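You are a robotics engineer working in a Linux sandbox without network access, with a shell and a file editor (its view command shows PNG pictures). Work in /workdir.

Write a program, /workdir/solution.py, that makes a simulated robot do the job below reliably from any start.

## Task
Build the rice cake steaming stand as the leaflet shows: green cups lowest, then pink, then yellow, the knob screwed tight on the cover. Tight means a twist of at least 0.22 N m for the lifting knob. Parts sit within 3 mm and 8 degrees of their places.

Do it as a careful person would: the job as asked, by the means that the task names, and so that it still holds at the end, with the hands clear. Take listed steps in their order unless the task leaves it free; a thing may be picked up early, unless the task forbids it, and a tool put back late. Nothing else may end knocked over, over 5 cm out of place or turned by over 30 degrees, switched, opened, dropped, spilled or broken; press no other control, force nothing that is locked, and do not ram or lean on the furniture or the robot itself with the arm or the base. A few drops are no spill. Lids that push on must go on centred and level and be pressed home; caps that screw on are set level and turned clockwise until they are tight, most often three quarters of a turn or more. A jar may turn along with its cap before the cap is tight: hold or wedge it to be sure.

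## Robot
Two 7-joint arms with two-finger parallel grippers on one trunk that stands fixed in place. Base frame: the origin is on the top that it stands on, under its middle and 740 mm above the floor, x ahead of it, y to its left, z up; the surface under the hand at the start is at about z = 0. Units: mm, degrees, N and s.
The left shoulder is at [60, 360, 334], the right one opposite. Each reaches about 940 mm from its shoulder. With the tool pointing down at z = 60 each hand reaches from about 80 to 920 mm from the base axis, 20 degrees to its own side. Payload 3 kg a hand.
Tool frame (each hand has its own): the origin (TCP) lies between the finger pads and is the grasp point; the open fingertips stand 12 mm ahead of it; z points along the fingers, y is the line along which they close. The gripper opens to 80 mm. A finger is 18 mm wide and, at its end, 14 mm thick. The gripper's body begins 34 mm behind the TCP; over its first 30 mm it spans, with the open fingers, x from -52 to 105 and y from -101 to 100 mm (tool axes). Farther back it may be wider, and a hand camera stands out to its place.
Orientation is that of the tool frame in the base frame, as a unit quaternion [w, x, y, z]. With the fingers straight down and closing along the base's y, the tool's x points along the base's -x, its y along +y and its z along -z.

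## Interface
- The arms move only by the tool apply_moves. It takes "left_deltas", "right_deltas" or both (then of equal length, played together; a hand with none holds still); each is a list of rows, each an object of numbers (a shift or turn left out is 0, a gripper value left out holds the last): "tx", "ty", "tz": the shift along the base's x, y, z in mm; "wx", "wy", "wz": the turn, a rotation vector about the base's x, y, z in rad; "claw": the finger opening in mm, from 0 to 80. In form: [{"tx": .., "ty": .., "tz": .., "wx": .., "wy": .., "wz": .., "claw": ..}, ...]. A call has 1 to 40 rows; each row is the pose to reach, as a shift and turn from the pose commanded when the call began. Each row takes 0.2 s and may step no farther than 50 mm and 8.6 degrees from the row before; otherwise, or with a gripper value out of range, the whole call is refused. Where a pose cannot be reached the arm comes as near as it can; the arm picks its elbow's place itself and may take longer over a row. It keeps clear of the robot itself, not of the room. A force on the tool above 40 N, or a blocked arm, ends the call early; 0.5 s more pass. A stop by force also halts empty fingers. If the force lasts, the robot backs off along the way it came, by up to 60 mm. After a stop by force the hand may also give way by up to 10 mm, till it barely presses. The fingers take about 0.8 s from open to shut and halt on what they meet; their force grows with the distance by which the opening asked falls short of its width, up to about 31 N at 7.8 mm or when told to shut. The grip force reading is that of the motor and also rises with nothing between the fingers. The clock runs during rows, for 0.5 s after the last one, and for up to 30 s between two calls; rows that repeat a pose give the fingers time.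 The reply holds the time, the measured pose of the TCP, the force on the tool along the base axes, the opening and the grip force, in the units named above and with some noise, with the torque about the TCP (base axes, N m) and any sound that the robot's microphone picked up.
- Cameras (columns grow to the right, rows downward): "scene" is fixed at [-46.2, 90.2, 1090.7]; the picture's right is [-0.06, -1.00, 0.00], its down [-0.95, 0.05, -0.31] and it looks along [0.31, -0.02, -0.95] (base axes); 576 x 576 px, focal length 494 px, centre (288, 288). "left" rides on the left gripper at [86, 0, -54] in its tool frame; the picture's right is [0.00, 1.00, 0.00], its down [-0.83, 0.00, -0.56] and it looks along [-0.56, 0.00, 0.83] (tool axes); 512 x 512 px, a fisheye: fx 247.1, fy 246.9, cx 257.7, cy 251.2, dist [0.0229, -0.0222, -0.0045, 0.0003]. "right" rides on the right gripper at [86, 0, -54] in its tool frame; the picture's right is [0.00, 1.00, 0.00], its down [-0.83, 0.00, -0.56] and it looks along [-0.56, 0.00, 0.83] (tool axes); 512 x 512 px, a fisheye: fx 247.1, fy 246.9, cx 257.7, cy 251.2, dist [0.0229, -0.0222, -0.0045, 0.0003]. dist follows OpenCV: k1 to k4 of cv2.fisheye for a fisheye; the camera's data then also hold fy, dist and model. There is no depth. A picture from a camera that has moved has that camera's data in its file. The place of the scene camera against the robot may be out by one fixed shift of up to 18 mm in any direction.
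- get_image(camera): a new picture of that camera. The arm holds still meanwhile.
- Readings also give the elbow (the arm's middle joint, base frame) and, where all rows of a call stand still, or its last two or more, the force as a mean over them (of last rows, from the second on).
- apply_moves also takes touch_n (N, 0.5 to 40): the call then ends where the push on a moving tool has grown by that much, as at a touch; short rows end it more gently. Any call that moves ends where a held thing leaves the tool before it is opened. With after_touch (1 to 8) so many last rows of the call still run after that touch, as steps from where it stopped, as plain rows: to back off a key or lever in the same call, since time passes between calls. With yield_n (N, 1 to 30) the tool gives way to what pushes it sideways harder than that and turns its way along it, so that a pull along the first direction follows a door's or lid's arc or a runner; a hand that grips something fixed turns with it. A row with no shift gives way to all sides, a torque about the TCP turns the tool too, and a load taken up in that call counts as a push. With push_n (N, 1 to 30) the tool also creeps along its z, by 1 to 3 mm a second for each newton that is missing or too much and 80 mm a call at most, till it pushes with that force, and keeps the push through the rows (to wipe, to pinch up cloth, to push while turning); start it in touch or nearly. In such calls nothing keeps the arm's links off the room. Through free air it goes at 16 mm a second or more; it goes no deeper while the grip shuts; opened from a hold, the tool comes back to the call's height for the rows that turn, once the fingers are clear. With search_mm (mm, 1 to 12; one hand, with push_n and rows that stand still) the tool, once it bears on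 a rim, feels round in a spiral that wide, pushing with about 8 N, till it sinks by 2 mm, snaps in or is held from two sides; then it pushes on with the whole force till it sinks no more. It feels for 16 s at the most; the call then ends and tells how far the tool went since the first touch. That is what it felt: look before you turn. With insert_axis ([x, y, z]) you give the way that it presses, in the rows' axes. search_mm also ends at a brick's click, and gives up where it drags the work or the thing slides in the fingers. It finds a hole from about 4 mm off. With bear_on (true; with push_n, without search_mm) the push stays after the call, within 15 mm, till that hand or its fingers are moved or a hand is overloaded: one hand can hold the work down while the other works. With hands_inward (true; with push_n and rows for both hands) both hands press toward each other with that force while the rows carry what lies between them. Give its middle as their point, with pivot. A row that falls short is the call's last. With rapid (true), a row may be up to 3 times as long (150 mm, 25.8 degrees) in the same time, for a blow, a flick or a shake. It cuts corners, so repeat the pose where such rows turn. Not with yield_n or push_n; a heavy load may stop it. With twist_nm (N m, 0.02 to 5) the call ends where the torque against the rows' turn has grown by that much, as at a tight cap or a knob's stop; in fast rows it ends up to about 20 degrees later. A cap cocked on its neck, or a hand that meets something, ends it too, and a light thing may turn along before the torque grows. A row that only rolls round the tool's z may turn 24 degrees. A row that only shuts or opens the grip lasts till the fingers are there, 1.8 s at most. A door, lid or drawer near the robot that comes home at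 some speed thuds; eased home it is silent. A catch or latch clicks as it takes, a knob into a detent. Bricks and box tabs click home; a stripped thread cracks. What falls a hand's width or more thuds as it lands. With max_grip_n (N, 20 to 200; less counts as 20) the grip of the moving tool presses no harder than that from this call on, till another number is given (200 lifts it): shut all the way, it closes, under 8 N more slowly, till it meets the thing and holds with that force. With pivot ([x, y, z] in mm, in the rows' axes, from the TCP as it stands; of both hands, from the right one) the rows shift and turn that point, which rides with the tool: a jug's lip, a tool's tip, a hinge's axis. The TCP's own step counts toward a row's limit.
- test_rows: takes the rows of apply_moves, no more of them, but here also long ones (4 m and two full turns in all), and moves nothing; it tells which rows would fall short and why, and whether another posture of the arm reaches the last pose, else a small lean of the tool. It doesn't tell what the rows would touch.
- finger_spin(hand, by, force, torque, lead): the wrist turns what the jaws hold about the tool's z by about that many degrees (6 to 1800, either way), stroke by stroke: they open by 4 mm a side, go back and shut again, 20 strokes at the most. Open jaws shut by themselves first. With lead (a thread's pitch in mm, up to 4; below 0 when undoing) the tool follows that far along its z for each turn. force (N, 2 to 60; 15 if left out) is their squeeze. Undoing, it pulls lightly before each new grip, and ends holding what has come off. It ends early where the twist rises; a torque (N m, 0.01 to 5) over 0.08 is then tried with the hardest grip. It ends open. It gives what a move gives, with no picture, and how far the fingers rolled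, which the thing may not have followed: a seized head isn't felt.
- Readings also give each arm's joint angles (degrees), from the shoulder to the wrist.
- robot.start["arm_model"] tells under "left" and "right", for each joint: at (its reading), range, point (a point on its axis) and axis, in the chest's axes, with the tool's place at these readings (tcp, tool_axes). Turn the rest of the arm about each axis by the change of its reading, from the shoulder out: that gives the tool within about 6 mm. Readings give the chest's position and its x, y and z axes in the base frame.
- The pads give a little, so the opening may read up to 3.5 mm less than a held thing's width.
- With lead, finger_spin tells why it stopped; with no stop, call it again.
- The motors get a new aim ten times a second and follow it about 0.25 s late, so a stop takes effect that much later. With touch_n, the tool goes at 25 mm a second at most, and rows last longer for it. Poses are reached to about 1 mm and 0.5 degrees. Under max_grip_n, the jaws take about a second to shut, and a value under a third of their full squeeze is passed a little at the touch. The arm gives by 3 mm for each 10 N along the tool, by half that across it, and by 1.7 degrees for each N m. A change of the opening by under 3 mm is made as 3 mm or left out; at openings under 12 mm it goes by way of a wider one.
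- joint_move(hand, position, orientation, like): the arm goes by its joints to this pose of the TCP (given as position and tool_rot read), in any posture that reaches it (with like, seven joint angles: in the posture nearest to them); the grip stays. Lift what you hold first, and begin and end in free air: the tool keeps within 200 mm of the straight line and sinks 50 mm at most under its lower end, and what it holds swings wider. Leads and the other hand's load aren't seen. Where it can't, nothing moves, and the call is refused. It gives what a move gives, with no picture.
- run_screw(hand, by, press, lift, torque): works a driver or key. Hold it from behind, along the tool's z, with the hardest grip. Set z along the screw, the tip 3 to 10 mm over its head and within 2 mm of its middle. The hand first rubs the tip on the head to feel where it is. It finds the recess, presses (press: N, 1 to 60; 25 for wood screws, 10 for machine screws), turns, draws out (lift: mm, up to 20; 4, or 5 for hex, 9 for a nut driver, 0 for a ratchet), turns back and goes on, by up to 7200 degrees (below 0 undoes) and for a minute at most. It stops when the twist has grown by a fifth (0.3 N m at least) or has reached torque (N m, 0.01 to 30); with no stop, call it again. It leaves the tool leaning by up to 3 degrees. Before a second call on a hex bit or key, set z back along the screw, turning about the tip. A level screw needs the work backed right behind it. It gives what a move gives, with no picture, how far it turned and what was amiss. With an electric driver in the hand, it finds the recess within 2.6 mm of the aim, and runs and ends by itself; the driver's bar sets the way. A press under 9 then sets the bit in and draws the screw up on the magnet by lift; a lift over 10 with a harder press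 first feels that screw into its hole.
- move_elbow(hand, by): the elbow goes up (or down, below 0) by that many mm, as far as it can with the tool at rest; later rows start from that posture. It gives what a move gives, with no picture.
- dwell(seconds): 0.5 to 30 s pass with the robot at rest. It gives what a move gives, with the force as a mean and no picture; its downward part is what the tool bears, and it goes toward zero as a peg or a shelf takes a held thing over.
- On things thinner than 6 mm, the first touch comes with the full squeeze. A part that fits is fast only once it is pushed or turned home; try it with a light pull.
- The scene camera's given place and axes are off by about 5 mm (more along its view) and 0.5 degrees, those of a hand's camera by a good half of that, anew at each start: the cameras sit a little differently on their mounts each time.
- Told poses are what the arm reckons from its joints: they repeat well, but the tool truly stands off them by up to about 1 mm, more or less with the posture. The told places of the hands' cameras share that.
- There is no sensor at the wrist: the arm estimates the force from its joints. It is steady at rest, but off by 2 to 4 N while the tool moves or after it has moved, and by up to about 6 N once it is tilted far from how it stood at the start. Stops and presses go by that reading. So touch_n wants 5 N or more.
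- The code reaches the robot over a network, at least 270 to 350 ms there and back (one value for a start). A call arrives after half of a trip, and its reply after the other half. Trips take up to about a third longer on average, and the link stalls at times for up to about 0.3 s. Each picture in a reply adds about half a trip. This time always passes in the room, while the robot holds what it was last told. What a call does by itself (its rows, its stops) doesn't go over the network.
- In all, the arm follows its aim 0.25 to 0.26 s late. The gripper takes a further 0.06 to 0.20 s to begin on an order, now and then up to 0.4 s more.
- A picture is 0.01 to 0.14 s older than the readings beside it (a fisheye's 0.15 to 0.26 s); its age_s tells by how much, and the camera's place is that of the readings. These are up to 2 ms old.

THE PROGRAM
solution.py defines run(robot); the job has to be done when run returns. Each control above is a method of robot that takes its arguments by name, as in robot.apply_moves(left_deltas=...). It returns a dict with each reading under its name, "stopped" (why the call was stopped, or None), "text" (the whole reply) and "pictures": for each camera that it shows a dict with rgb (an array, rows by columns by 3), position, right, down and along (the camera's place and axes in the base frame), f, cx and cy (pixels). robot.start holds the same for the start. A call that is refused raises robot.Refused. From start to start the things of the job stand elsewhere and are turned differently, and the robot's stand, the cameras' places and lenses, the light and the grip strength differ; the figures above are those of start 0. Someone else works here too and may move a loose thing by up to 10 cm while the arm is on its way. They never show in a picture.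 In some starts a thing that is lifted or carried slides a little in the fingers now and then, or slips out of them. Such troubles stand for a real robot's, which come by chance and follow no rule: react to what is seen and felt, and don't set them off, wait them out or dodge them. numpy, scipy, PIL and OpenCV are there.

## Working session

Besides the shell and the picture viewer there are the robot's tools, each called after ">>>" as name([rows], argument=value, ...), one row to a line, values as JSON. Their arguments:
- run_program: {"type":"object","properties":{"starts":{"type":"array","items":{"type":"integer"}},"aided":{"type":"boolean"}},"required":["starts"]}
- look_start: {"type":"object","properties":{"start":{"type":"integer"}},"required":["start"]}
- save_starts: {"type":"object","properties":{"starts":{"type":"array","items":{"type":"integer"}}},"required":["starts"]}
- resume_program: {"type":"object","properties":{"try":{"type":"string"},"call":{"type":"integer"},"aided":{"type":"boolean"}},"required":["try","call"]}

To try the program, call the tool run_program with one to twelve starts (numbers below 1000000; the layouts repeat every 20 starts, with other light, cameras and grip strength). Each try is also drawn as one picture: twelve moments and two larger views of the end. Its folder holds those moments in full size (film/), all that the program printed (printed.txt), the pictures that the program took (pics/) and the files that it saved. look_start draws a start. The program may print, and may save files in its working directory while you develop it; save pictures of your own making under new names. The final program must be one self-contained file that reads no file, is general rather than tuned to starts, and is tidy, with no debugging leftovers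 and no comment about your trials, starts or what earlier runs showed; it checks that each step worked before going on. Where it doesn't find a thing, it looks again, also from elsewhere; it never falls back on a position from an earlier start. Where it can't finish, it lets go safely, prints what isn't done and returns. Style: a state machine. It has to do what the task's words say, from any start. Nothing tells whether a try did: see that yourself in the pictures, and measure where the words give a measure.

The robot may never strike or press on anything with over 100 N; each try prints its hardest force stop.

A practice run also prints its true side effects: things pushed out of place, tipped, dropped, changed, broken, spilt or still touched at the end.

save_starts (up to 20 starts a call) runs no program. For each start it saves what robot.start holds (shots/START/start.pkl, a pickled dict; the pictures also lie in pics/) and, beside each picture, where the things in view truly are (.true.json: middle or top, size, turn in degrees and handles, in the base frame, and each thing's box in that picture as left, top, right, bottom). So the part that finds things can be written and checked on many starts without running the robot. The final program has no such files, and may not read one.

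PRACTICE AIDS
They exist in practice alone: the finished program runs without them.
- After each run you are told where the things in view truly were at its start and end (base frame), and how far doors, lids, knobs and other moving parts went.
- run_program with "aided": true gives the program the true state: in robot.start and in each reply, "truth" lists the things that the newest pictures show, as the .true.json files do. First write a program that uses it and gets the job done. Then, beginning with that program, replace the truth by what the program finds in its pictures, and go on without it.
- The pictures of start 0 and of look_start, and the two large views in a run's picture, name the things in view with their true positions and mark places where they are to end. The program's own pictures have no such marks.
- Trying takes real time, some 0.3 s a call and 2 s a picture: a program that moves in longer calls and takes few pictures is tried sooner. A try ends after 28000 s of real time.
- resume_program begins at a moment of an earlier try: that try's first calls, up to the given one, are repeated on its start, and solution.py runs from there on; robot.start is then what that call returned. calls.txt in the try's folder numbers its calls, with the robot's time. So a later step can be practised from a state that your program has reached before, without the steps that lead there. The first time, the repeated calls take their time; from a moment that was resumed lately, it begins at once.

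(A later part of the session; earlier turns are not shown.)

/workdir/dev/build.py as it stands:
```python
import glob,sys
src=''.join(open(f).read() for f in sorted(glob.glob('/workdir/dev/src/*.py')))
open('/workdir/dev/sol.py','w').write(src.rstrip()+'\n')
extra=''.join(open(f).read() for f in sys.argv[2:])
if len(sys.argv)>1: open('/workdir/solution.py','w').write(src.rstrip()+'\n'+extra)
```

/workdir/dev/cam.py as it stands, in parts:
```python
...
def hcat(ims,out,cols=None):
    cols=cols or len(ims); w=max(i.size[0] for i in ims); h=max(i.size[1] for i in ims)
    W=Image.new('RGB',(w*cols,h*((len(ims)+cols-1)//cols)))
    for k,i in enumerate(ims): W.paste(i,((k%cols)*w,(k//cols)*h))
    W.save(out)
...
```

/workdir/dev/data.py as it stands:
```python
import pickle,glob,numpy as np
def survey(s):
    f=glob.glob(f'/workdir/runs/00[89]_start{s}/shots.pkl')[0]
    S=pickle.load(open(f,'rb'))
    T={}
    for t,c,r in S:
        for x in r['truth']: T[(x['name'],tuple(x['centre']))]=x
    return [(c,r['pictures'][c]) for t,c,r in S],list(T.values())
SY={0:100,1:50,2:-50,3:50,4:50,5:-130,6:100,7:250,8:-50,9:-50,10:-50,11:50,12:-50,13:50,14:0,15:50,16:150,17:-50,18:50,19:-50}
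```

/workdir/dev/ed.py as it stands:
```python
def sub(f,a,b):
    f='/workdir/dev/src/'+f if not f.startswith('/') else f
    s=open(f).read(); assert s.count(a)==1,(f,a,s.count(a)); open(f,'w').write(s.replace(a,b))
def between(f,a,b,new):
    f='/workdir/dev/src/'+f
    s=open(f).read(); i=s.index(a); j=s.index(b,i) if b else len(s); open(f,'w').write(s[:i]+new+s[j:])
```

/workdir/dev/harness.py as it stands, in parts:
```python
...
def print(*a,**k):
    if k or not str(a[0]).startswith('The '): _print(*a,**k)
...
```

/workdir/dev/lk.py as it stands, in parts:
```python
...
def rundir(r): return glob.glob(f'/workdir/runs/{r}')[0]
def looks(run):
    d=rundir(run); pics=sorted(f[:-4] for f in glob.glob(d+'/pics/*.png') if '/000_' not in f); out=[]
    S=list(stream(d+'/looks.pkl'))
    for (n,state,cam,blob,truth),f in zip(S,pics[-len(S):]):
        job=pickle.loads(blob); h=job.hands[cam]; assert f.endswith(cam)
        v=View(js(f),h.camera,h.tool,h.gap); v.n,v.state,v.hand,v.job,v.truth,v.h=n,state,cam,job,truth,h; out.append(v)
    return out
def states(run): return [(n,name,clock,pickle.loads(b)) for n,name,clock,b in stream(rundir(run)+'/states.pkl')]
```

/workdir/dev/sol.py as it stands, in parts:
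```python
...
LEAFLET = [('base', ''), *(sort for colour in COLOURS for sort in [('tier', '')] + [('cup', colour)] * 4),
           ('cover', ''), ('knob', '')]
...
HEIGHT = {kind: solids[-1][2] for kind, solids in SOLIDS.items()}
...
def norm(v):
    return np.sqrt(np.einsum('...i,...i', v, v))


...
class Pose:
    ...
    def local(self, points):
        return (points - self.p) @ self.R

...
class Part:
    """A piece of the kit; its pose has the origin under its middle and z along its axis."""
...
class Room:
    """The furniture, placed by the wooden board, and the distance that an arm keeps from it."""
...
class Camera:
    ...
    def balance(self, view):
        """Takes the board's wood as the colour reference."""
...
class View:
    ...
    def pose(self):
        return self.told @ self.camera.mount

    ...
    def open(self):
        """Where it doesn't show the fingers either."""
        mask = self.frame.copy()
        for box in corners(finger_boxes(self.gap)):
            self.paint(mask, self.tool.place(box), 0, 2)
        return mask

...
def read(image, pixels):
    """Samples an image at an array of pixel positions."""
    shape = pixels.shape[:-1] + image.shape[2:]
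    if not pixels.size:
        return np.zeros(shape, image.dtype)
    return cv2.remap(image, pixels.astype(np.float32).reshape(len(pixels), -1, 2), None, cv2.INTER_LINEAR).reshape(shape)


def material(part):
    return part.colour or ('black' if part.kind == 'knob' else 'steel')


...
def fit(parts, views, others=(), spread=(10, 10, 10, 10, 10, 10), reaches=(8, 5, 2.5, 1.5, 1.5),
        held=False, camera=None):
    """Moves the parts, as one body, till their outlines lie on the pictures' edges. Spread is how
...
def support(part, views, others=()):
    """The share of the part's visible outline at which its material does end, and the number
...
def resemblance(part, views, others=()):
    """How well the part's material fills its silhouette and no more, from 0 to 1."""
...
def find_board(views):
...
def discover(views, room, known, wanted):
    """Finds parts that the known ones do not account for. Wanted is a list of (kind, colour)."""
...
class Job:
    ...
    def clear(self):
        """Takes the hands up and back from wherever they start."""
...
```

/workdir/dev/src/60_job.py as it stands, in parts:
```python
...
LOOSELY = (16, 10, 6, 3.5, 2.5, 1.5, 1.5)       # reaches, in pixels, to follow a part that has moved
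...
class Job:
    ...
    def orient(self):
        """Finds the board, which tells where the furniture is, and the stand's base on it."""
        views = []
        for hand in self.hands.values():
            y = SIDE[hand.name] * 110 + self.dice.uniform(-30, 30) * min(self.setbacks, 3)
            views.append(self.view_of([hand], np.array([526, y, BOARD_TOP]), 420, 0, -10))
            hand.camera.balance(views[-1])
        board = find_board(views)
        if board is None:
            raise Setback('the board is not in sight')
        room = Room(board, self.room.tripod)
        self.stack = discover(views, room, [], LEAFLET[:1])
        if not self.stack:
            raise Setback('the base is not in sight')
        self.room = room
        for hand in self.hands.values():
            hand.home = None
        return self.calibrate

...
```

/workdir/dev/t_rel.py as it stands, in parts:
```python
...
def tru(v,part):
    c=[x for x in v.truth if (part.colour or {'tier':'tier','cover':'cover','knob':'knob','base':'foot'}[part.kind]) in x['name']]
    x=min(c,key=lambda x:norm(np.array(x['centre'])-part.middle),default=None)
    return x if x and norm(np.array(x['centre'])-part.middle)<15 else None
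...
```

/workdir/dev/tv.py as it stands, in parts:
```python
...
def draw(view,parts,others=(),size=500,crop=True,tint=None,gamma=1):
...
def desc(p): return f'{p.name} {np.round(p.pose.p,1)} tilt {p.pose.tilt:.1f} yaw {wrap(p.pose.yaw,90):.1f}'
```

```bash
cd /workdir/dev; cat harness.py; cat lk.py; cat tv.py; cat lg sb; ls; ls ../runs | tail -30
```

```text
# ======== dev harness ========
import pickle as _pk, time as _time, os as _os, glob as _glob, traceback as _tb
def _desc(p): return f'{p.name} {np.round(p.pose.p,1).tolist()} t{p.pose.tilt:.1f} y{wrap(p.pose.yaw,90):.1f}'
def _log(*a,**k):
    with open('log.txt','a') as f: _print(*a,file=f,**k)
class _Robot:
    def __init__(s,r): s.r=r; s.n=0; s.start=r.start; s.Refused=r.Refused; s.job=None; s.state=''
    def __getattr__(s,k):
        f=getattr(s.r,k)
        def g(**a):
            s.n+=1
            try: rep=f(**a)
            except s.r.Refused as e:
                _log(s.n,k,'REFUSED',e,{x:np.round(v,1).tolist() if isinstance(v,list) and not isinstance(v[0],dict) else '' for x,v in a.items()}); s.n-=1; raise
            if k=='get_image':
                _log(s.n,'look',a['camera'])
                with open('looks.pkl','ab') as o: _pk.dump((s.n,s.state,a['camera'],_pk.dumps(s.job),rep.get('truth')),o)
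            elif 'clock' in rep:
                h=a.get('hand') or ('left' if 'left_deltas' in a else 'right' if 'right_deltas' in a else s.job.hand.name)
                ex=[l[:150] for l in rep['text'].split('\n') if l.strip() and not l.startswith(('clock','left_','right_','chest','left joints','right joints','truth'))]
                last={x:round(v,2) for x,v in a[h+'_deltas'][-1].items() if abs(v)>.005 or x=='claw'} if h+'_deltas' in a else (np.round(a['like']).astype(int).tolist() if 'like' in a else a)
                _log(s.n,f"{rep['clock']:.0f}s",k[:5],h[0],last,'->',list(rep[h+'_position']),np.round(rep[h+'_joint angles']).astype(int).tolist(),'g',rep[h+'_finger_gap'],'F',list(rep[h+'_wrist_force']),'T',rep[h+'_wrist_torque'][2],*ex)
            return rep
        return g
Hand.__getstate__=lambda s:{k:({x:y for x,y in v.items() if x not in('pictures','arm_model','truth')} if k=='readings' else v) for k,v in s.__dict__.items() if k!='robot'}
_mark=mark
def _wrap(name):
    f=getattr(Job,name)
    def g(self):
        r=self.hands['left'].robot; r.state=name
        _log(f'--- {name} @{r.n} step {len(self.stack)}')
        with open('states.pkl','ab') as o: _pk.dump((r.n,name,self.hands['left'].readings['clock'],_pk.dumps(self)),o)
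        t=_time.process_time()
        try: return f(self)
        except Setback as e:
            _log('!!! setback',e); raise
        finally:
            dt=_time.process_time()-t
            if dt>1.5: _log(f'    cpu {dt:.1f}')
            if name=='calibrate': _log('   ',*[f'{np.round(h.camera.mount.p,1)} {np.round(turn_of(h.camera.mount.R),2)}' for h in self.hands.values()],_desc(self.stack[0]) if self.stack else '')
            if name=='survey': _log('   ',*map(_desc,self.parts),sep=' | ')
            if name in('inspect','approach'): _log('   ',_desc(self.part))
            if name=='carry' and self.hand.load: _log('    load',_desc(self.hand.load),'rod',_desc(self.stack[0]),'top',_desc([p for p in self.stack if p.kind in FLAT][-1]))
            if name=='release': _log('   ',_desc(self.stack[-1]))
    g.__name__=name; setattr(Job,name,g)
for _n in 'clear orient calibrate survey choose inspect approach grasp carry seat thread release put_aside screw straddle tighten review finish recover give_up'.split():
    if hasattr(Job,_n): _wrap(_n)
def _stream(f):
    with open(f,'rb') as o:
        while True:
            try: yield _pk.load(o)
            except EOFError: return
_print=print
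def print(*a,**k):
    if k or not str(a[0]).startswith('The '): _print(*a,**k)
def _mark_logged(part,views,others):
    import sys
    m=_mark(part,views,others); c=sys._getframe(1).f_code.co_name
    if c not in('rated','sight_load','sight_stand'): _log(f'    mark[{c}] {m:.2f} {_desc(part)}')
    return m
mark=_mark_logged
def run(robot):
    import sys,types
    mod=types.ModuleType('sol'); mod.__dict__.update(globals()); sys.modules['sol']=mod
    for c in (Job,Hand,Camera,Pose,Part,Room,Reach,Plan): c.__module__='sol'
    r=_Robot(robot); t0=_time.time()
    if robot.start['clock']>0:
        src,name=open('/workdir/dev/resume.txt').read().split()[:2]
        n,_,_,blob=min((x for x in _stream(f'/workdir/runs/{src}/states.pkl') if x[1]==name),key=lambda x:abs(x[2]-robot.start['clock']))
        job=_pk.loads(blob); readings=dict(job.hands['left'].readings); readings.update(robot.start); r.n=n
        for h in job.hands.values(): h.robot=r; h.readings=readings
        state=getattr(job,name)
        class _R: start=dict(readings,pictures={'scene':{'position':job.room.tripod}})
        for k,v in Job(_R).__dict__.items(): job.__dict__.setdefault(k,v)
    else:
        job=Job(r); state=job.clear
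    r.job=job
    try: job.run(state)
    except Exception: _print(_tb.format_exc()[-1500:])
    _print(f'calls {r.n} clock {job.hand.readings["clock"]} real {_time.time()-t0:.0f} cpu {_time.process_time():.0f} step {len(job.stack)}')
from tv import *
import sol,glob,sys,os
def stream(f):
    with open(f,'rb') as o:
        while True:
            try: yield pickle.load(o)
            except EOFError: return
def rundir(r): return glob.glob(f'/workdir/runs/{r}')[0]
def looks(run):
    d=rundir(run); pics=sorted(f[:-4] for f in glob.glob(d+'/pics/*.png') if '/000_' not in f); out=[]
    S=list(stream(d+'/looks.pkl'))
    for (n,state,cam,blob,truth),f in zip(S,pics[-len(S):]):
        job=pickle.loads(blob); h=job.hands[cam]; assert f.endswith(cam)
        v=View(js(f),h.camera,h.tool,h.gap); v.n,v.state,v.hand,v.job,v.truth,v.h=n,state,cam,job,truth,h; out.append(v)
    return out
def states(run): return [(n,name,clock,pickle.loads(b)) for n,name,clock,b in stream(rundir(run)+'/states.pkl')]
from sol import *
import pickle,json
from PIL import Image
from cam import hcat
from data import survey,SY
_u,_,_v=np.linalg.svd(np.array([[0,-.83,-.56],[1,0,0],[0,-.56,.83]])); RC=_u@_v
def mkview(pic,camera,gap=80):
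    v=View(pic,camera,None,gap); R=v.told.R@RC.T; v.tool=Pose(v.told.p-R@CAMERA_AT,R); return v
def js(f):
    d=json.load(open(f+'.json')); d['rgb']=np.array(Image.open(f+'.png').convert('RGB')); return d
def shots(run): return [r['pictures'][c] for t,c,r in pickle.load(open(f'/workdir/runs/{run}/shots.pkl','rb'))]
def draw(view,parts,others=(),size=500,crop=True,tint=None,gamma=1):
    U=[trace(view,p,others) for p in parts]
    u=np.concatenate([t[2] for t in U]+[np.zeros((0,2))]); e=np.concatenate([t[4] for t in U]+[np.zeros(0,bool)])
    if crop and len(u): lo=u.min(0)-10; sz=(u.max(0)-u.min(0)).max()+20
    else: lo=np.zeros(2); sz=512
    sc=size/sz
    src=(255*(view.rgb/255)**gamma).astype(np.uint8) if tint is None else np.repeat((view.tint(tint)*255).astype(np.uint8)[...,None],3,2)
    im=cv2.warpAffine(src,np.array([[sc,0,-lo[0]*sc],[0,sc,-lo[1]*sc]]),(size,size),flags=cv2.INTER_CUBIC)
    for a,b in zip(u,e): cv2.circle(im,tuple(np.round((a-lo)*sc).astype(int)),1,(255,0,255) if b else (0,120,255),-1)
    return Image.fromarray(im)
def desc(p): return f'{p.name} {np.round(p.pose.p,1)} tilt {p.pose.tilt:.1f} yaw {wrap(p.pose.yaw,90):.1f}'
#!/bin/bash
# lg run from to
sed -E 's/np.float64\(([^)]*)\)/\1/g; s/, /,/g' /workdir/runs/$1/log.txt | sed -n "${2:-1},${3:-\$}p" | cut -c1-${W:-210}
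#!/bin/bash
# sb run pattern before [max]
./lg $1 | grep -m${4:-1} -B$3 "setback.*$2" | sed -E "s/stopped in row ([0-9]+) \(\w+ hand\): the force on the tool changed.*/STOP\1/; s/'//g; s/ T -?[0-9.]+//" | cut -c1-${W:-190}; echo
build.py
cam.py
data.py
ed.py
exp1.py
exp2.py
harness.py
ik.py
kin.py
lg
lk.py
m1.py
m2.py
m3.py
m4.py
meas.py
mini.py
mont.py
mosaic.py
resume.txt
sb
sol.py
src
t_b.py
t_bore.py
t_c.py
t_c2.py
t_c3.py
t_c4.py
t_c5.py
t_cal.py
t_cal2.py
t_cal3.py
t_cup.py
t_d15.py
t_dbg.py
t_dbg2.py
t_find.py
t_find2.py
t_k.py
t_lay.py
t_mount.py
t_plan.py
t_prof.py
t_rel.py
t_rel2.py
t_rf.py
t_rod.py
t_seat.py
t_self.py
t_self2.py
t_self3.py
t_self4.py
t_tip.py
t_tip2.py
tv.py
010_start2
011_start0
011_start19
011_start2
012_start2
013_start14
013_start15
013_start19
013_start2
013_start3
014_start19
015_start19
016_start19
017_start19
018_start19
019_start19
020_start19
021_start19
022_start19
023_start19
024_start0
024_start1
024_start2
024_start3
024_start4
024_start5
024_start6
024_start7
024_start8
024_start9
```

```bash
cd /workdir/dev; python3 build.py; cat > t_8.py <<'E'
from lk import *
L=looks('024_start8')
print(len(L),[ (v.n,v.state,v.hand) for v in L[:6]])
vs=L[:2]
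for v in vs:
    v.camera.balance(v); print(v.camera.wood,v.camera.brightness)
b=find_board(vs); print(b)
room=Room(b,np.array([-46,90,1090]))
print([ (t['name'],t.get('middle')) for t in vs[0].truth if 'base' in t['name'] or 'board' in t['name']])
_id=sol.identify
def idn(*a,**k):
    r=_id(*a,**k); print(a[0],a[2],desc(r[0]) if r[0] else None,r[1]); return r
sol.identify=idn
print([desc(p) for p in discover(vs,room,[],LEAFLET[:1])])
hcat([draw(v,[],crop=False) for v in vs]+[draw(v,[],crop=False,tint='steel') for v in vs],'/tmp/a.png',2)
E
python3 t_8.py
```

```text
20 [(6, 'orient', 'left'), (9, 'orient', 'right'), (15, 'orient', 'left'), (18, 'orient', 'right'), (24, 'orient', 'left'), (27, 'orient', 'right')]
[ 0.3278532  -0.31529444] 93.85541
[ 0.3317455  -0.32760128] 87.29628
[380. -54.]
[]
tier [515.  93.  18.] tier [513.2  95.6  14. ] tilt 1.5 yaw -0.7 0.32031509280204773
cover [515.  93.  18.] cover [513.2  95.7  14.5] tilt 1.0 yaw 0.1 0.6620451211929321
base [515.  93.  18.] base [505.6  84.5  14.7] tilt 0.4 yaw 0.5 0.31964823603630066
tier [539. 279.  18.] tier [539.1 278.4  14.9] tilt 9.6 yaw -9.1 0.7072106003761292
tier [305. -48.  18.] tier [300.1 -60.4  14.5] tilt 16.4 yaw -10.6 0.1136753261089325
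cover [305. -48.  18.] cover [296.4 -47.1  14.6] tilt 16.9 yaw -6.1 0.18254035711288452
base [305. -48.  18.] base [309.7 -50.8  12.7] tilt 0.4 yaw -15.0 0.6064742207527161
tier [293. 123.  18.] tier [291.3 124.5  15.3] tilt 5.5 yaw -0.1 0.5805466493913956
cover [293. 123.  18.] cover [291.1 124.5  15.8] tilt 2.8 yaw -0.9 0.6106792092323303
base [293. 123.  18.] base [293.3 123.9  14.4] tilt 0.2 yaw 1.5 0.17262321710586548
tier [293. 291.  18.] tier [290.9 294.1  16. ] tilt 0.7 yaw -0.1 0.6486998200416565
cover [293. 291.  18.] cover [291.1 294.3  15.3] tilt 1.0 yaw -2.4 0.7063917517662048
[]
```

View /tmp/a.png

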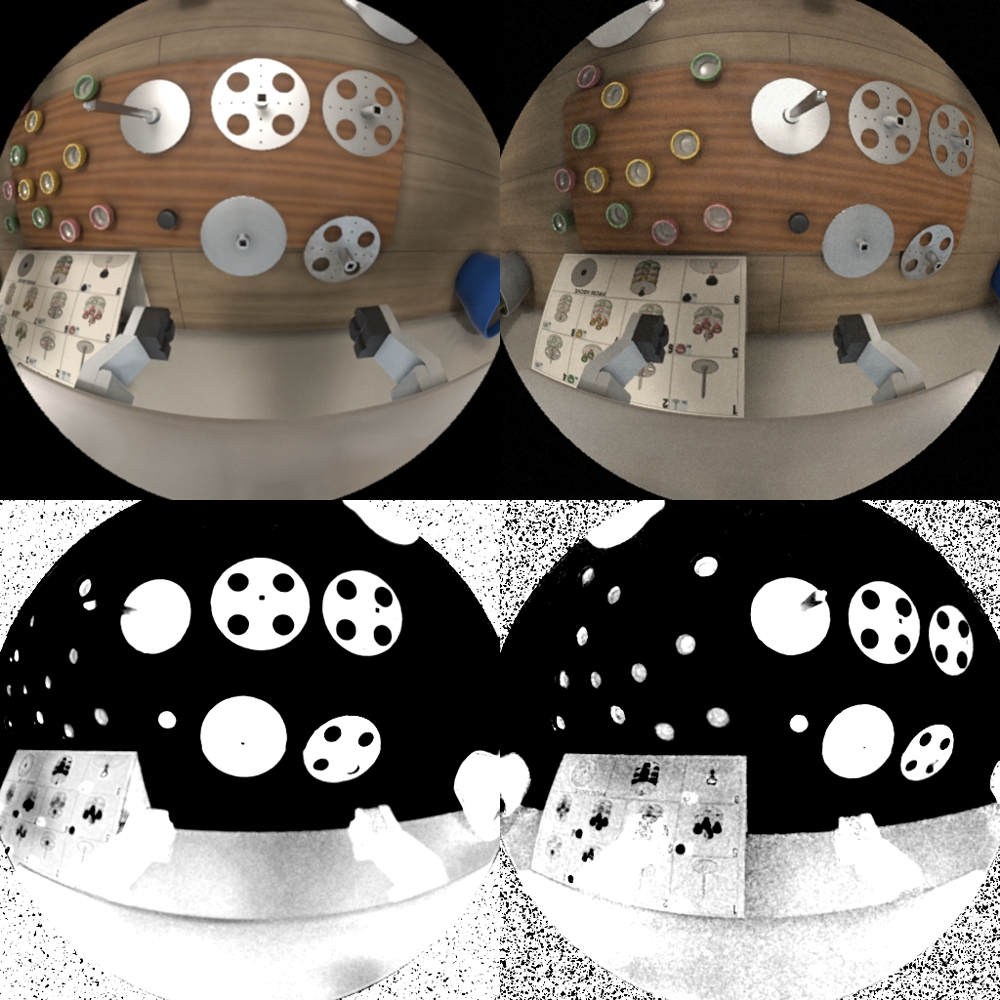

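```bash
cd /workdir/dev; cat > t_8.py <<'E'
from lk import *
_id=sol.identify
log=[]
def idn(*a,**k):
    r=_id(*a,**k)
    if a[0]=='base' and r[1]>.3: log.append((np.round(r[0].pose.p).tolist(),round(r[1],2)))
    return r
sol.identify=idn
for run in sorted(glob.glob('/workdir/runs/024_*')+glob.glob('/workdir/runs/013_*')):
    run=os.path.basename(run)
    try: L=looks(run)
    except Exception as e: print(run,e); continue
    vs=L[:2]
    if vs[0].state!='orient': continue
    for v in vs: v.camera.balance(v)
    b=find_board(vs); room=Room(b,np.array([-46,90,1090]))
    out=[]
    for q in (vs,vs[:1],vs[1:]):
        log.clear(); r=discover(q,room,[],LEAFLET[:1]); out.append((len(r),list(log)))
    print(run,b,out)
E
python3 t_8.py | sed 's/np.float64//g'
```

```text
013_start14 [377.  -3.] [(1, [([307.0, 3.0, 12.0], (0.87))]), (1, [([306.0, 2.0, 11.0], (0.99))]), (1, [([310.0, 1.0, 12.0], (0.99))])]
013_start15 [377.  45.] [(1, [([306.0, 49.0, 14.0], (0.99))]), (1, [([306.0, 48.0, 15.0], (0.99))]), (1, [([307.0, 50.0, 12.0], (0.99))])]
013_start19 [377. -48.] [(1, [([310.0, -49.0, 18.0], (0.99))]), (1, [([309.0, -53.0, 18.0], (1.0))]), (1, [([307.0, -46.0, 11.0], (0.98))])]
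013_start2 [377. -54.] [(1, [([306.0, -53.0, 14.0], (1.0))]), (1, [([306.0, -52.0, 16.0], (1.0))]), (1, [([305.0, -53.0, 10.0], (1.0))])]
013_start3 [374.  42.] [(1, [([305.0, 49.0, 17.0], (0.99))]), (1, [([305.0, 49.0, 16.0], (0.99))]), (1, [([304.0, 51.0, 15.0], (1.0))])]
024_start0 [371.  87.] [(1, [([562.0, 221.0, -0.0], (0.42)), ([301.0, 98.0, 17.0], (0.75))]), (1, [([300.0, 98.0, 14.0], (1.0))]), (1, [([300.0, 105.0, 16.0], (1.0))])]
024_start1 [374.  39.] [(1, [([304.0, 49.0, 12.0], (0.99))]), (1, [([304.0, 50.0, 12.0], (1.0))]), (1, [([305.0, 48.0, 13.0], (1.0))])]
024_start2 [377. -54.] [(1, [([306.0, -53.0, 14.0], (1.0))]), (1, [([306.0, -52.0, 17.0], (0.99))]), (1, [([305.0, -53.0, 10.0], (1.0))])]
024_start3 [374.  42.] [(1, [([305.0, 49.0, 17.0], (1.0))]), (1, [([305.0, 49.0, 16.0], (0.98))]), (1, [([304.0, 51.0, 15.0], (1.0))])]
024_start4 [374.  45.] [(1, [([304.0, 50.0, 11.0], (0.93))]), (1, [([306.0, 51.0, 14.0], (1.0))]), (1, [([304.0, 49.0, 13.0], (1.0))])]
024_start5 [ 374. -156.] [(1, [([306.0, -148.0, 14.0], (1.0))]), (1, [([307.0, -148.0, 13.0], (1.0))]), (1, [([306.0, -148.0, 15.0], (1.0))])]
024_start6 [377.  93.] [(1, [([306.0, 102.0, 16.0], (1.0))]), (1, [([306.0, 102.0, 13.0], (1.0))]), (1, [([305.0, 102.0, 18.0], (1.0))])]
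024_start7 [377. 243.] [(1, [([307.0, 246.0, 14.0], (0.99))]), (1, [([307.0, 247.0, 12.0], (0.98))]), (1, [([306.0, 247.0, 14.0], (1.0))])]
024_start8 [380. -54.] [(0, [([506.0, 84.0, 15.0], (0.32)), ([310.0, -51.0, 13.0], (0.61))]), (1, [([300.0, -44.0, 15.0], (1.0))]), (1, [([310.0, -51.0, 12.0], (1.0))])]
024_start9 [371. -57.] [(1, [([305.0, -50.0, 12.0], (0.88))]), (1, [([305.0, -50.0, 12.0], (1.0))]), (1, [([301.0, -49.0, 15.0], (1.0))])]
```

```bash
cd /workdir/dev; for s in 1 3 4 5 6 7 9 0; do echo "== $s"; ./lg 024_start$s | grep -n -E "setback" | cut -c1-90 | head -30 | tr '\n' ';' | sed 's/!!! setback//g'; echo; done
```

```text
== 1
435: the part does not sit in its place;483: the cup did not go into its seat;493: the cup did not go into its seat;503: the cup did not go into its seat;513: the cup did not go into its seat;523: the cup did not go into its seat;533: the cup did not go into its seat;543: the cup did not go into its seat;553: the cup did not go into its seat;563: the cup did not go into its seat;
== 3
381: something slipped out of the right hand;653: the knob is not where it was;690: the knob is not where it was;730: the knob is not where it was;772: the knob is not where it was;811: the knob is not where it was;852: the knob is not where it was;890: the knob is not where it was;930: the knob is not where it was;971: the knob is not where it was;1009: the knob is not where it was;
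== 4
272: something slipped out of the left hand;303: something slipped out of the left hand;424: something slipped out of the right hand;632: the cup did not go into its seat;642: the cup did not go into its seat;658: the part does not sit in its place;697: no yellow cup can be reached;736: no yellow cup can be reached;776: no yellow cup can be reached;814: no yellow cup can be reached;851: no yellow cup can be reached;890: no yellow cup can be reached;928: no yellow cup can be reached;958: no yellow cup can be reached;995: no yellow cup can be reached;1032: no yellow cup can be reached;1070: no yellow cup can be reached;1110: no yellow cup can be reached;1147: no yellow cup can be reached;
== 5
91: the right arm finds no clear way;115: the right arm finds no clear way;562: the tier is not where it was;690: the part does not sit in its place;782: the yellow cup is not where it was;
== 6
353: the yellow cup is not where it was;
== 7
104: the right arm finds no clear way;110: the right arm finds no clear way;115: the right arm finds no clear way;120: the right arm finds no clear way;309: the left arm finds no clear way;315: the left arm finds no clear way;320: the left arm finds no clear way;325: the left arm finds no clear way;330: the left arm finds no clear way;335: the left arm finds no clear way;363: the left arm finds no clear way;368: the left arm finds no clear way;373: the left arm finds no clear way;378: the left arm finds no clear way;383: the left arm finds no clear way;388: the left arm finds no clear way;393: the left arm finds no clear way;398: the left arm finds no clear way;403: the left arm finds no clear way;408: the left arm finds no clear way;
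== 9
106: the green cup is not where it was;253: something slipped out of the left hand;297: the cup did not go into its seat;307: the cup did not go into its seat;317: the cup did not go into its seat;327: the cup did not go into its seat;337: the cup did not go into its seat;347: the cup did not go into its seat;357: the cup did not go into its seat;367: the cup did not go into its seat;
== 0
376: something slipped out of the right hand;452: the tier did not go over the rod;557: the cup did not go into its seat;567: the cup did not go into its seat;577: the cup did not go into its seat;
```

```bash
cd /workdir/dev; cat > /tmp/e.py <<'E'
from ed import *
sub('60_job.py',"self.stack = discover(views, room, [], LEAFLET[:1])","self.stack = [base for view in views for base in discover([view], room, [], LEAFLET[:1])][:1]")
E
PYTHONPATH=. python3 /tmp/e.py; python3 build.py; ./sb 024_start1 "does not sit" 14; ./lg 024_start1 436 482 | grep -E "mark|\|" | cut -c1-200; ./sb 024_start4 "does not sit" 4;  ./sb 024_start5 "does not sit" 14
cat > t_1.py <<'E'
from lk import *
ims=[]
for run in ('024_start1','024_start4','024_start5'):
    L=looks(run); S=states(run)
    log=open(rundir(run)+'/log.txt').read().split('\n')
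    for i,l in enumerate(log):
        if 'does not sit' in l:
            n=int([x for x in log[:i] if ' look ' in x][-1].split()[0])
            v=[v for v in L if v.n==n][0]; j=v.job
            kind,colour=j.due
            p=Part(kind,j.reach.aim,colour,True)
            ims.append(draw(v,[p],j.parts,330))
            fit([p],[v],j.parts,(2,2,5,4,4,5),LOOSELY[2:])
            print(run,n,desc(Part(kind,j.reach.aim)),desc(p),support(p,[v],j.parts),resemblance(p,[v],j.parts))
            print([(t['name'],t['middle']) for t in v.truth if 'middle' in t and np.hypot(*(np.array(t['middle'][:2])-p.pose.p[:2]))<15])
            ims+=[draw(v,[p],j.parts,330),draw(v,[p],j.parts,330,tint=material(p))]
hcat(ims,'/tmp/a.png',3)
E
python3 t_1.py
```

```text
280 517s joint r [80,-4,-29,140,-15,41,78] -> [373.2,12.4,232.0] [71,-4,-20,140,-14,41,78] g 41.9 F [0.5,-1.0,-0.9] head pan,tilt: [8.6,59.8]
281 519s joint r [102,-15,-35,145,-37,43,87] -> [271.2,52.6,261.0] [102,-14,-35,145,-37,44,87] g 41.9 F [1.5,-1.0,0.2] head pan,tilt: [8.6,59.8]
282 521s joint r [108,2,-41,143,-38,31,95] -> [270.4,82.8,188.2] [101,2,-34,143,-38,31,95] g 41.9 F [-0.8,-0.7,0.8] head pan,tilt: [8.6,59.8]
283 look right
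    load yellow cup [11.0,-0.1,25.9] t157.2 y-10.5 rod base [305.4,49.1,14.0] t0.0 y1.3 top tier [304.9,50.0,124.7] t0.0 y1.5
--- seat @283 step 12
284 522s apply r {tx: -0.27,ty: 0.34,tz: -22.3,wy: -0.02} -> [269.5,83.0,165.9] [100,5,-33,144,-41,27,98] g 41.9 F [1.6,-0.3,-0.6] head pan,tilt: [8.6,59.8]
285 524s apply r {tx: 0.63,ty: 0.14,tz: -18.0,wz: -0.01} -> [270.2,83.5,147.8] [100,8,-33,143,-41,24,100] g 41.9 F [0.4,0.3,-0.9] head pan,tilt: [8.6,59.8]
286 525s apply r {tx: -0.07,ty: -0.36,tz: -3.4} -> [270.3,83.4,144.8] [104,9,-37,144,-39,23,99] g 41.9 F [0.8,-0.6,0.1] head pan,tilt: [8.6,59.8]
--- release @286 step 12
287 527s apply r {claw: 56.0} -> [270.2,83.4,144.8] [104,9,-37,144,-39,23,99] g 55.8 F [0.8,-0.5,0.4] head pan,tilt: [8.6,59.8]
288 528s apply r {tx: -0.07,ty: -0.26,tz: 44.1} -> [269.5,82.4,188.6] [104,2,-37,143,-40,31,97] g 55.8 F [-0.6,-0.6,0.2] head pan,tilt: [8.6,59.8]
289 look right
    mark[find_placed] 0.39 yellow cup [269.9,82.4,113.9] t1.2 y-5.5
!!! setback the part does not sit in its place

    mark[find_placed] 0.41 yellow cup [270.4,85.1,109.3] t1.7 y0.0
    mark[find_placed] 0.00 yellow cup [337.8,86.4,114.0] t0.8 y-0.0
    mark[find_placed] 0.00 yellow cup [272.2,17.7,114.5] t0.5 y-0.0
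    mark[find_placed] 0.00 yellow cup [339.7,17.6,117.7] t1.0 y0.0
    | base [305.5,50.5,14.0] t0.0 y1.3 | tier [305.4,51.0,36.1] t0.1 y-0.5 | green cup [273.3,84.7,27.1] t0.1 y28.0 | green cup [339.1,83.2,27.1] t0.2 y-2.3 | green cup [271.4,17.5,27.1] t0.0 y4.6 | g
    mark[approach] 0.83 yellow cup [345.5,-224.7,14.0] t0.0 y-0.5
424 791s apply r {claw: 56.0} -> [268.6,21.9,143.7] [92,3,-41,154,-76,2,86] g 55.7 F [-1.0,-1.8,0.1]
425 792s apply r {tx: 0.06,ty: 0.59,tz: 44.79} -> [268.5,23.6,188.0] [93,-9,-39,157,-60,11,69] g 55.7 F [-1.0,-0.5,0.7]
426 look right
    mark[find_placed] 0.44 yellow cup [270.5,22.6,115.2] t2.8 y2.8
!!! setback the part does not sit in its place

433 860s joint r [81,-23,-28,140,-16,71,-120] -> [323.8,-64.5,319.7] [80,-23,-28,140,-16,71,-120] g 42.8 F [1.3,-0.9,0.6]
434 861s joint r [91,-31,-23,137,-14,85,-159] -> [228.5,-47.7,382.8] [92,-31,-24,137,-14,85,-159] g 42.8 F [-0.1,-0.8,0.6]
435 863s joint r [94,-18,-41,155,-26,61,-193] -> [270.6,-114.8,186.9] [91,-17,-38,155,-24,61,-194] g 42.8 F [0.7,-0.3,2.4]
436 look right
    load yellow cup [10.6,0.5,25.8] t156.4 y-21.7 rod base [306.3,-150.3,14.0] t0.0 y-0.0 top tier [305.5,-149.8,123.9] t0.0 y-1.0
--- seat @436 step 13
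437 865s apply r {tx: 0.79,ty: 0.26,tz: -22.11,wx: -0.03,wy: -0.01} -> [271.4,-114.6,165.6] [92,-12,-38,155,-24,58,-194] g 42.8 F [0.5,-2.5,0.6]
438 867s apply r {tx: -0.01,ty: 0.06,tz: -18.81} -> [270.6,-114.5,146.1] [92,-8,-38,156,-22,53,-195] g 42.8 F [0.9,-1.0,1.3]
439 868s apply r {tx: 0.79,ty: -0.04,tz: -2.81} -> [271.8,-113.9,143.8] [92,-8,-38,156,-22,53,-194] g 42.8 F [0.8,-0.8,1.5]
--- release @439 step 13
440 869s apply r {claw: 56.0} -> [271.8,-113.8,143.9] [92,-8,-38,156,-22,53,-194] g 55.8 F [0.9,-0.9,1.9]
441 870s apply r {tx: -0.41,ty: -0.74,tz: 43.89,wy: 0.01} -> [271.6,-115.0,187.4] [93,-16,-39,154,-25,62,-193] g 55.8 F [-0.4,-1.2,2.4]
442 look right
    mark[find_placed] 0.38 yellow cup [272.0,-114.2,115.4] t2.5 y-22.0
!!! setback the part does not sit in its place

024_start1 289 cup [270.1  83.1 115.8] tilt 0.0 yaw -5.5 yellow cup [269.9  82.4 113.9] tilt 1.2 yaw -5.5 (np.float32(0.38707814), 53) 0.6279281269420277
[]
024_start4 426 cup [269.7  22.8 115.6] tilt 0.0 yaw 2.8 yellow cup [270.5  22.6 115.2] tilt 2.8 yaw 2.8 (np.float32(0.39971521), 52) 0.6955266030418952
[]
024_start5 442 cup [ 272.1 -115.2  114.9] tilt 0.0 yaw -22.1 yellow cup [ 272.  -114.2  115.4] tilt 2.5 yaw -22.0 (np.float32(0.33699822), 51) 0.6538069093382204
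[]
```

View /tmp/a.png

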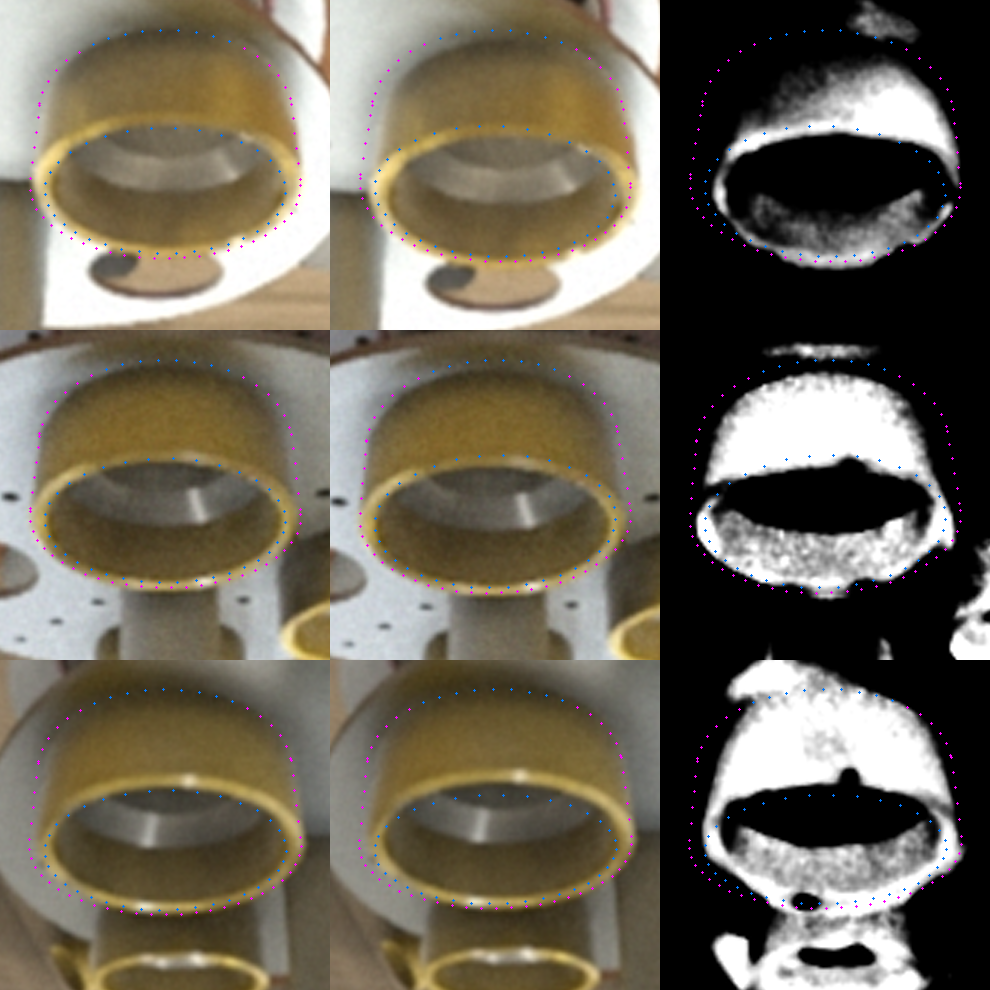

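```bash
cd /workdir/dev; cat t_mount.py | head -30; cat t_rel2.py | head -50
```

```text
from lk import *
def tparts(v):
    P=[]
    for x in v.truth:
        k={'cup':'cup','tier':'tier','cover':'cover','foot':'base'}.get(x['name'].split()[-1])
        if not k: continue
        c=np.array(x['centre'],float); z=c[2]-HEIGHT[k]/2
        p=Part(k,level(c[0],c[1],14 if abs(z-14)<1.1 else z,x['yaw']),x['name'].split()[0] if k=='cup' else ''); p.ok=x['tilt']<0.5 and abs(z-14)<1.1
        P.append(p)
    return P
def solve(V,cam,focal):
    fs=0; f0=[v.focal.copy() for v in V]
    for reach in (2.5,2.5,1.5,1.5,1.5):
        R=[];E=[]
        for v in V:
            for p in v.P:
                if not p.ok or norm(p.middle-v.pose.p)>400: continue
                pts,pl=find_edges(v,p,v.P,reach)
                if len(pts)<15: continue
                s=pts-v.pose.p; pl=pl*(v.focal[0]/norm(s))[:,None]
                a=v.pose.axis; th=np.arccos(unit(s)@a); rad=unit(unit(s)*np.cos(th)[:,None]-a)
                R.append(np.c_[-pl@v.pose.R,-np.radians(np.cross(s,pl))@v.pose.R,focal*(pl*rad).sum(1)*norm(s)*th*0.01]); E.append((pl*s).sum(1))
        R=np.concatenate(R);E=np.concatenate(E); ch=np.zeros(7)
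        for _ in range(4):
            w=1/(1+((E+R@ch)/1.0)**2); ch=-np.linalg.solve((R.T*w)@R+1e-3*np.eye(7),(R.T*w)@E)
        cam.mount=cam.mount@Pose(ch[:3],turn(ch[3:6])); fs+=ch[6]
        for v,f in zip(V,f0): v.focal=f*(1+fs/100)
    for v,f in zip(V,f0): v.focal=f
    return f'{np.round(cam.mount.p,1)}{np.round(turn_of(cam.mount.R),2)} f{fs:+.2f}% mad {np.median(abs(E)):.2f}'
if __name__=='__main__':
from t_mount import *
from t_rel import tru
for run in sys.argv[1:]:
    L=looks(run); cams={}
    for h in SIDE:
        cam=L[-1].job.hands[h].camera; V=[v for v in L if v.hand==h and v.state in('calibrate','survey','approach','inspect','orient')][:40]
        m=cam.mount
        for v in V: v.camera=cam; v.P=tparts(v)
        solve(V,cam,0); cams[h]=(m,cam.mount)
    o=[]
    for v in L:
        if v.state!='carry' or v.h.load.kind!='cup': continue
        job,h=v.job,v.h; line=f'{v.n}{v.hand[0]} q6={h.joints[5]:.0f}'; poses=[p.pose for p in job.stack]; fw=unit(-h.tool.R[:,0]*[1,1,0]); B=np.array([fw,np.cross(UP,fw)])
        for m in cams[v.hand]:
            v.camera.mount=m
            for p,q in zip(job.stack,poses): p.pose=q
            c=h.carried; fit([c],[v],(),(5,1,5,1,8,8),LOOSELY,held=True)
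            job.sight_stand([v],[*job.parts,c]); t=[p for p in job.stack if p.kind=='tier'][-1]
            a,b=tru(v,c),tru(v,t)
            if a and b:
                ea,eb=c.middle-a['centre'],t.middle-b['centre']; dy=wrap(t.pose.yaw-b['yaw'],90)
                seat=(c.pose.p-t.pose.p)*[1,1,0]; rel=ea-eb-np.cross(UP,seat)*np.radians(dy)
                line+=f' | cup{np.round(B@ea,1)} dz{ea[2]:.1f} tier{np.round(B@eb,1)} dz{eb[2]:.1f} rel{np.round(B@rel,1)}'
        o.append(line)
    print(run,*o[-9:],sep='\n')
```

```bash
cd /workdir/dev; cat t_rel.py | head -12; cat > t_pl.py <<'E'
from t_mount import *
from t_rel import tru
rows=[]
for s in (0,1,2,3,4,5,6,7,9):
    run=f'024_start{s}'; L=looks(run)
    for v in L:
        if v.state!='release': continue
        j=v.job; kind,colour=j.due
        p=Part(kind,j.reach.aim,colour,True)
        fit([p],[v],j.parts,(2,2,5,4,4,5),LOOSELY[2:])
        t=tru(v,p); off=j.reach.aim.local(p.pose.p)
        sh,c=support(p,[v],j.parts); r=resemblance(p,[v],j.parts)
        rows.append((s,v.n,p.name,sh,c,r,p.pose.tilt,norm(off[:2]),off[2],*( (t['tilt'],t['centre'][2]-HEIGHT[kind]/2-j.reach.aim.p[2]) if t else (np.nan,np.nan))))
for name in ('green cup','pink cup','yellow cup','tier','cover','knob'):
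    A=np.array([r[3:] for r in rows if r[2]==name],float)
    print(name,len(A),'min',np.round(np.nanmin(A,0),2).tolist(),'med',np.round(np.nanmedian(A,0),2).tolist(),'max',np.round(np.nanmax(A,0),2).tolist())
for r in rows:
    if r[9]>2 or abs(r[10])>2 or r[6]>5: print(r[:3],np.round(r[3:],2))
E
python3 t_pl.py
```

```text
from lk import *
import copy
def tru(v,part):
    c=[x for x in v.truth if (part.colour or {'tier':'tier','cover':'cover','knob':'knob','base':'foot'}[part.kind]) in x['name']]
    x=min(c,key=lambda x:norm(np.array(x['centre'])-part.middle),default=None)
    return x if x and norm(np.array(x['centre'])-part.middle)<15 else None
if __name__=='__main__':
  for run in sys.argv[1:]:
    L=looks(run); print(run,[f'{np.round(h.camera.mount.p,1)}' for h in L[-1].job.hands.values()]); o=[]
    for v in L:
        if v.state!='carry' or v.h.load.kind!='cup': continue
        job,h=v.job,v.h; prior=h.carried
green cup 34 min [0.61, 51.0, 0.82, 0.17, 0.23, -1.77, 0.0, -1.1] med [0.79, 51.0, 0.9, 0.84, 1.44, -0.9, 0.0, 0.04] max [0.88, 53.0, 0.96, 1.61, 2.45, 1.6, 0.0, 0.61]
pink cup 29 min [0.75, 51.0, 0.8, 0.55, 0.01, -1.46, 0.0, -0.77] med [0.85, 52.0, 0.93, 0.98, 1.23, -0.93, 0.0, -0.09] max [0.94, 54.0, 0.97, 4.05, 2.57, 1.44, 7.0, 3.44]
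yellow cup 24 min [0.34, 51.0, 0.63, 0.35, 0.7, -1.83, 0.0, -1.27] med [0.59, 51.0, 0.8, 1.01, 1.15, -1.16, 0.0, -0.22] max [0.75, 53.0, 0.88, 2.78, 2.68, 0.49, 1.0, 0.8]
tier 24 min [0.58, 136.0, 0.83, 0.05, 0.27, -1.27, 0.0, 0.0] med [0.69, 143.0, 0.92, 0.27, 0.73, -0.06, 0.0, 0.0] max [0.82, 152.0, 0.96, 1.45, 1.85, 0.87, 1.0, 1.0]
cover 5 min [0.74, 61.0, 0.79, 0.07, 0.03, -0.88, 0.0, 0.0] med [0.82, 62.0, 0.85, 0.2, 0.52, -0.76, 0.0, 0.0] max [0.87, 64.0, 0.99, 0.33, 0.64, -0.06, 0.0, 0.0]
knob 4 min [0.78, 55.0, 0.92, 0.11, 0.75, 1.59, 0.0, 2.5] med [0.79, 55.0, 0.93, 0.29, 0.81, 2.12, 0.0, 2.5] max [0.85, 55.0, 0.95, 0.58, 0.91, 2.63, 0.0, 2.5]
(2, 392, 'knob') [ 0.78 55.    0.95  0.44  0.91  2.63  0.    2.5 ]
(4, 270, 'pink cup') [ 0.8  52.    0.8   2.12  0.38  0.37  7.    1.68]
(4, 313, 'pink cup') [ 0.94 53.    0.92  4.05  1.77  1.44  4.    3.44]
```

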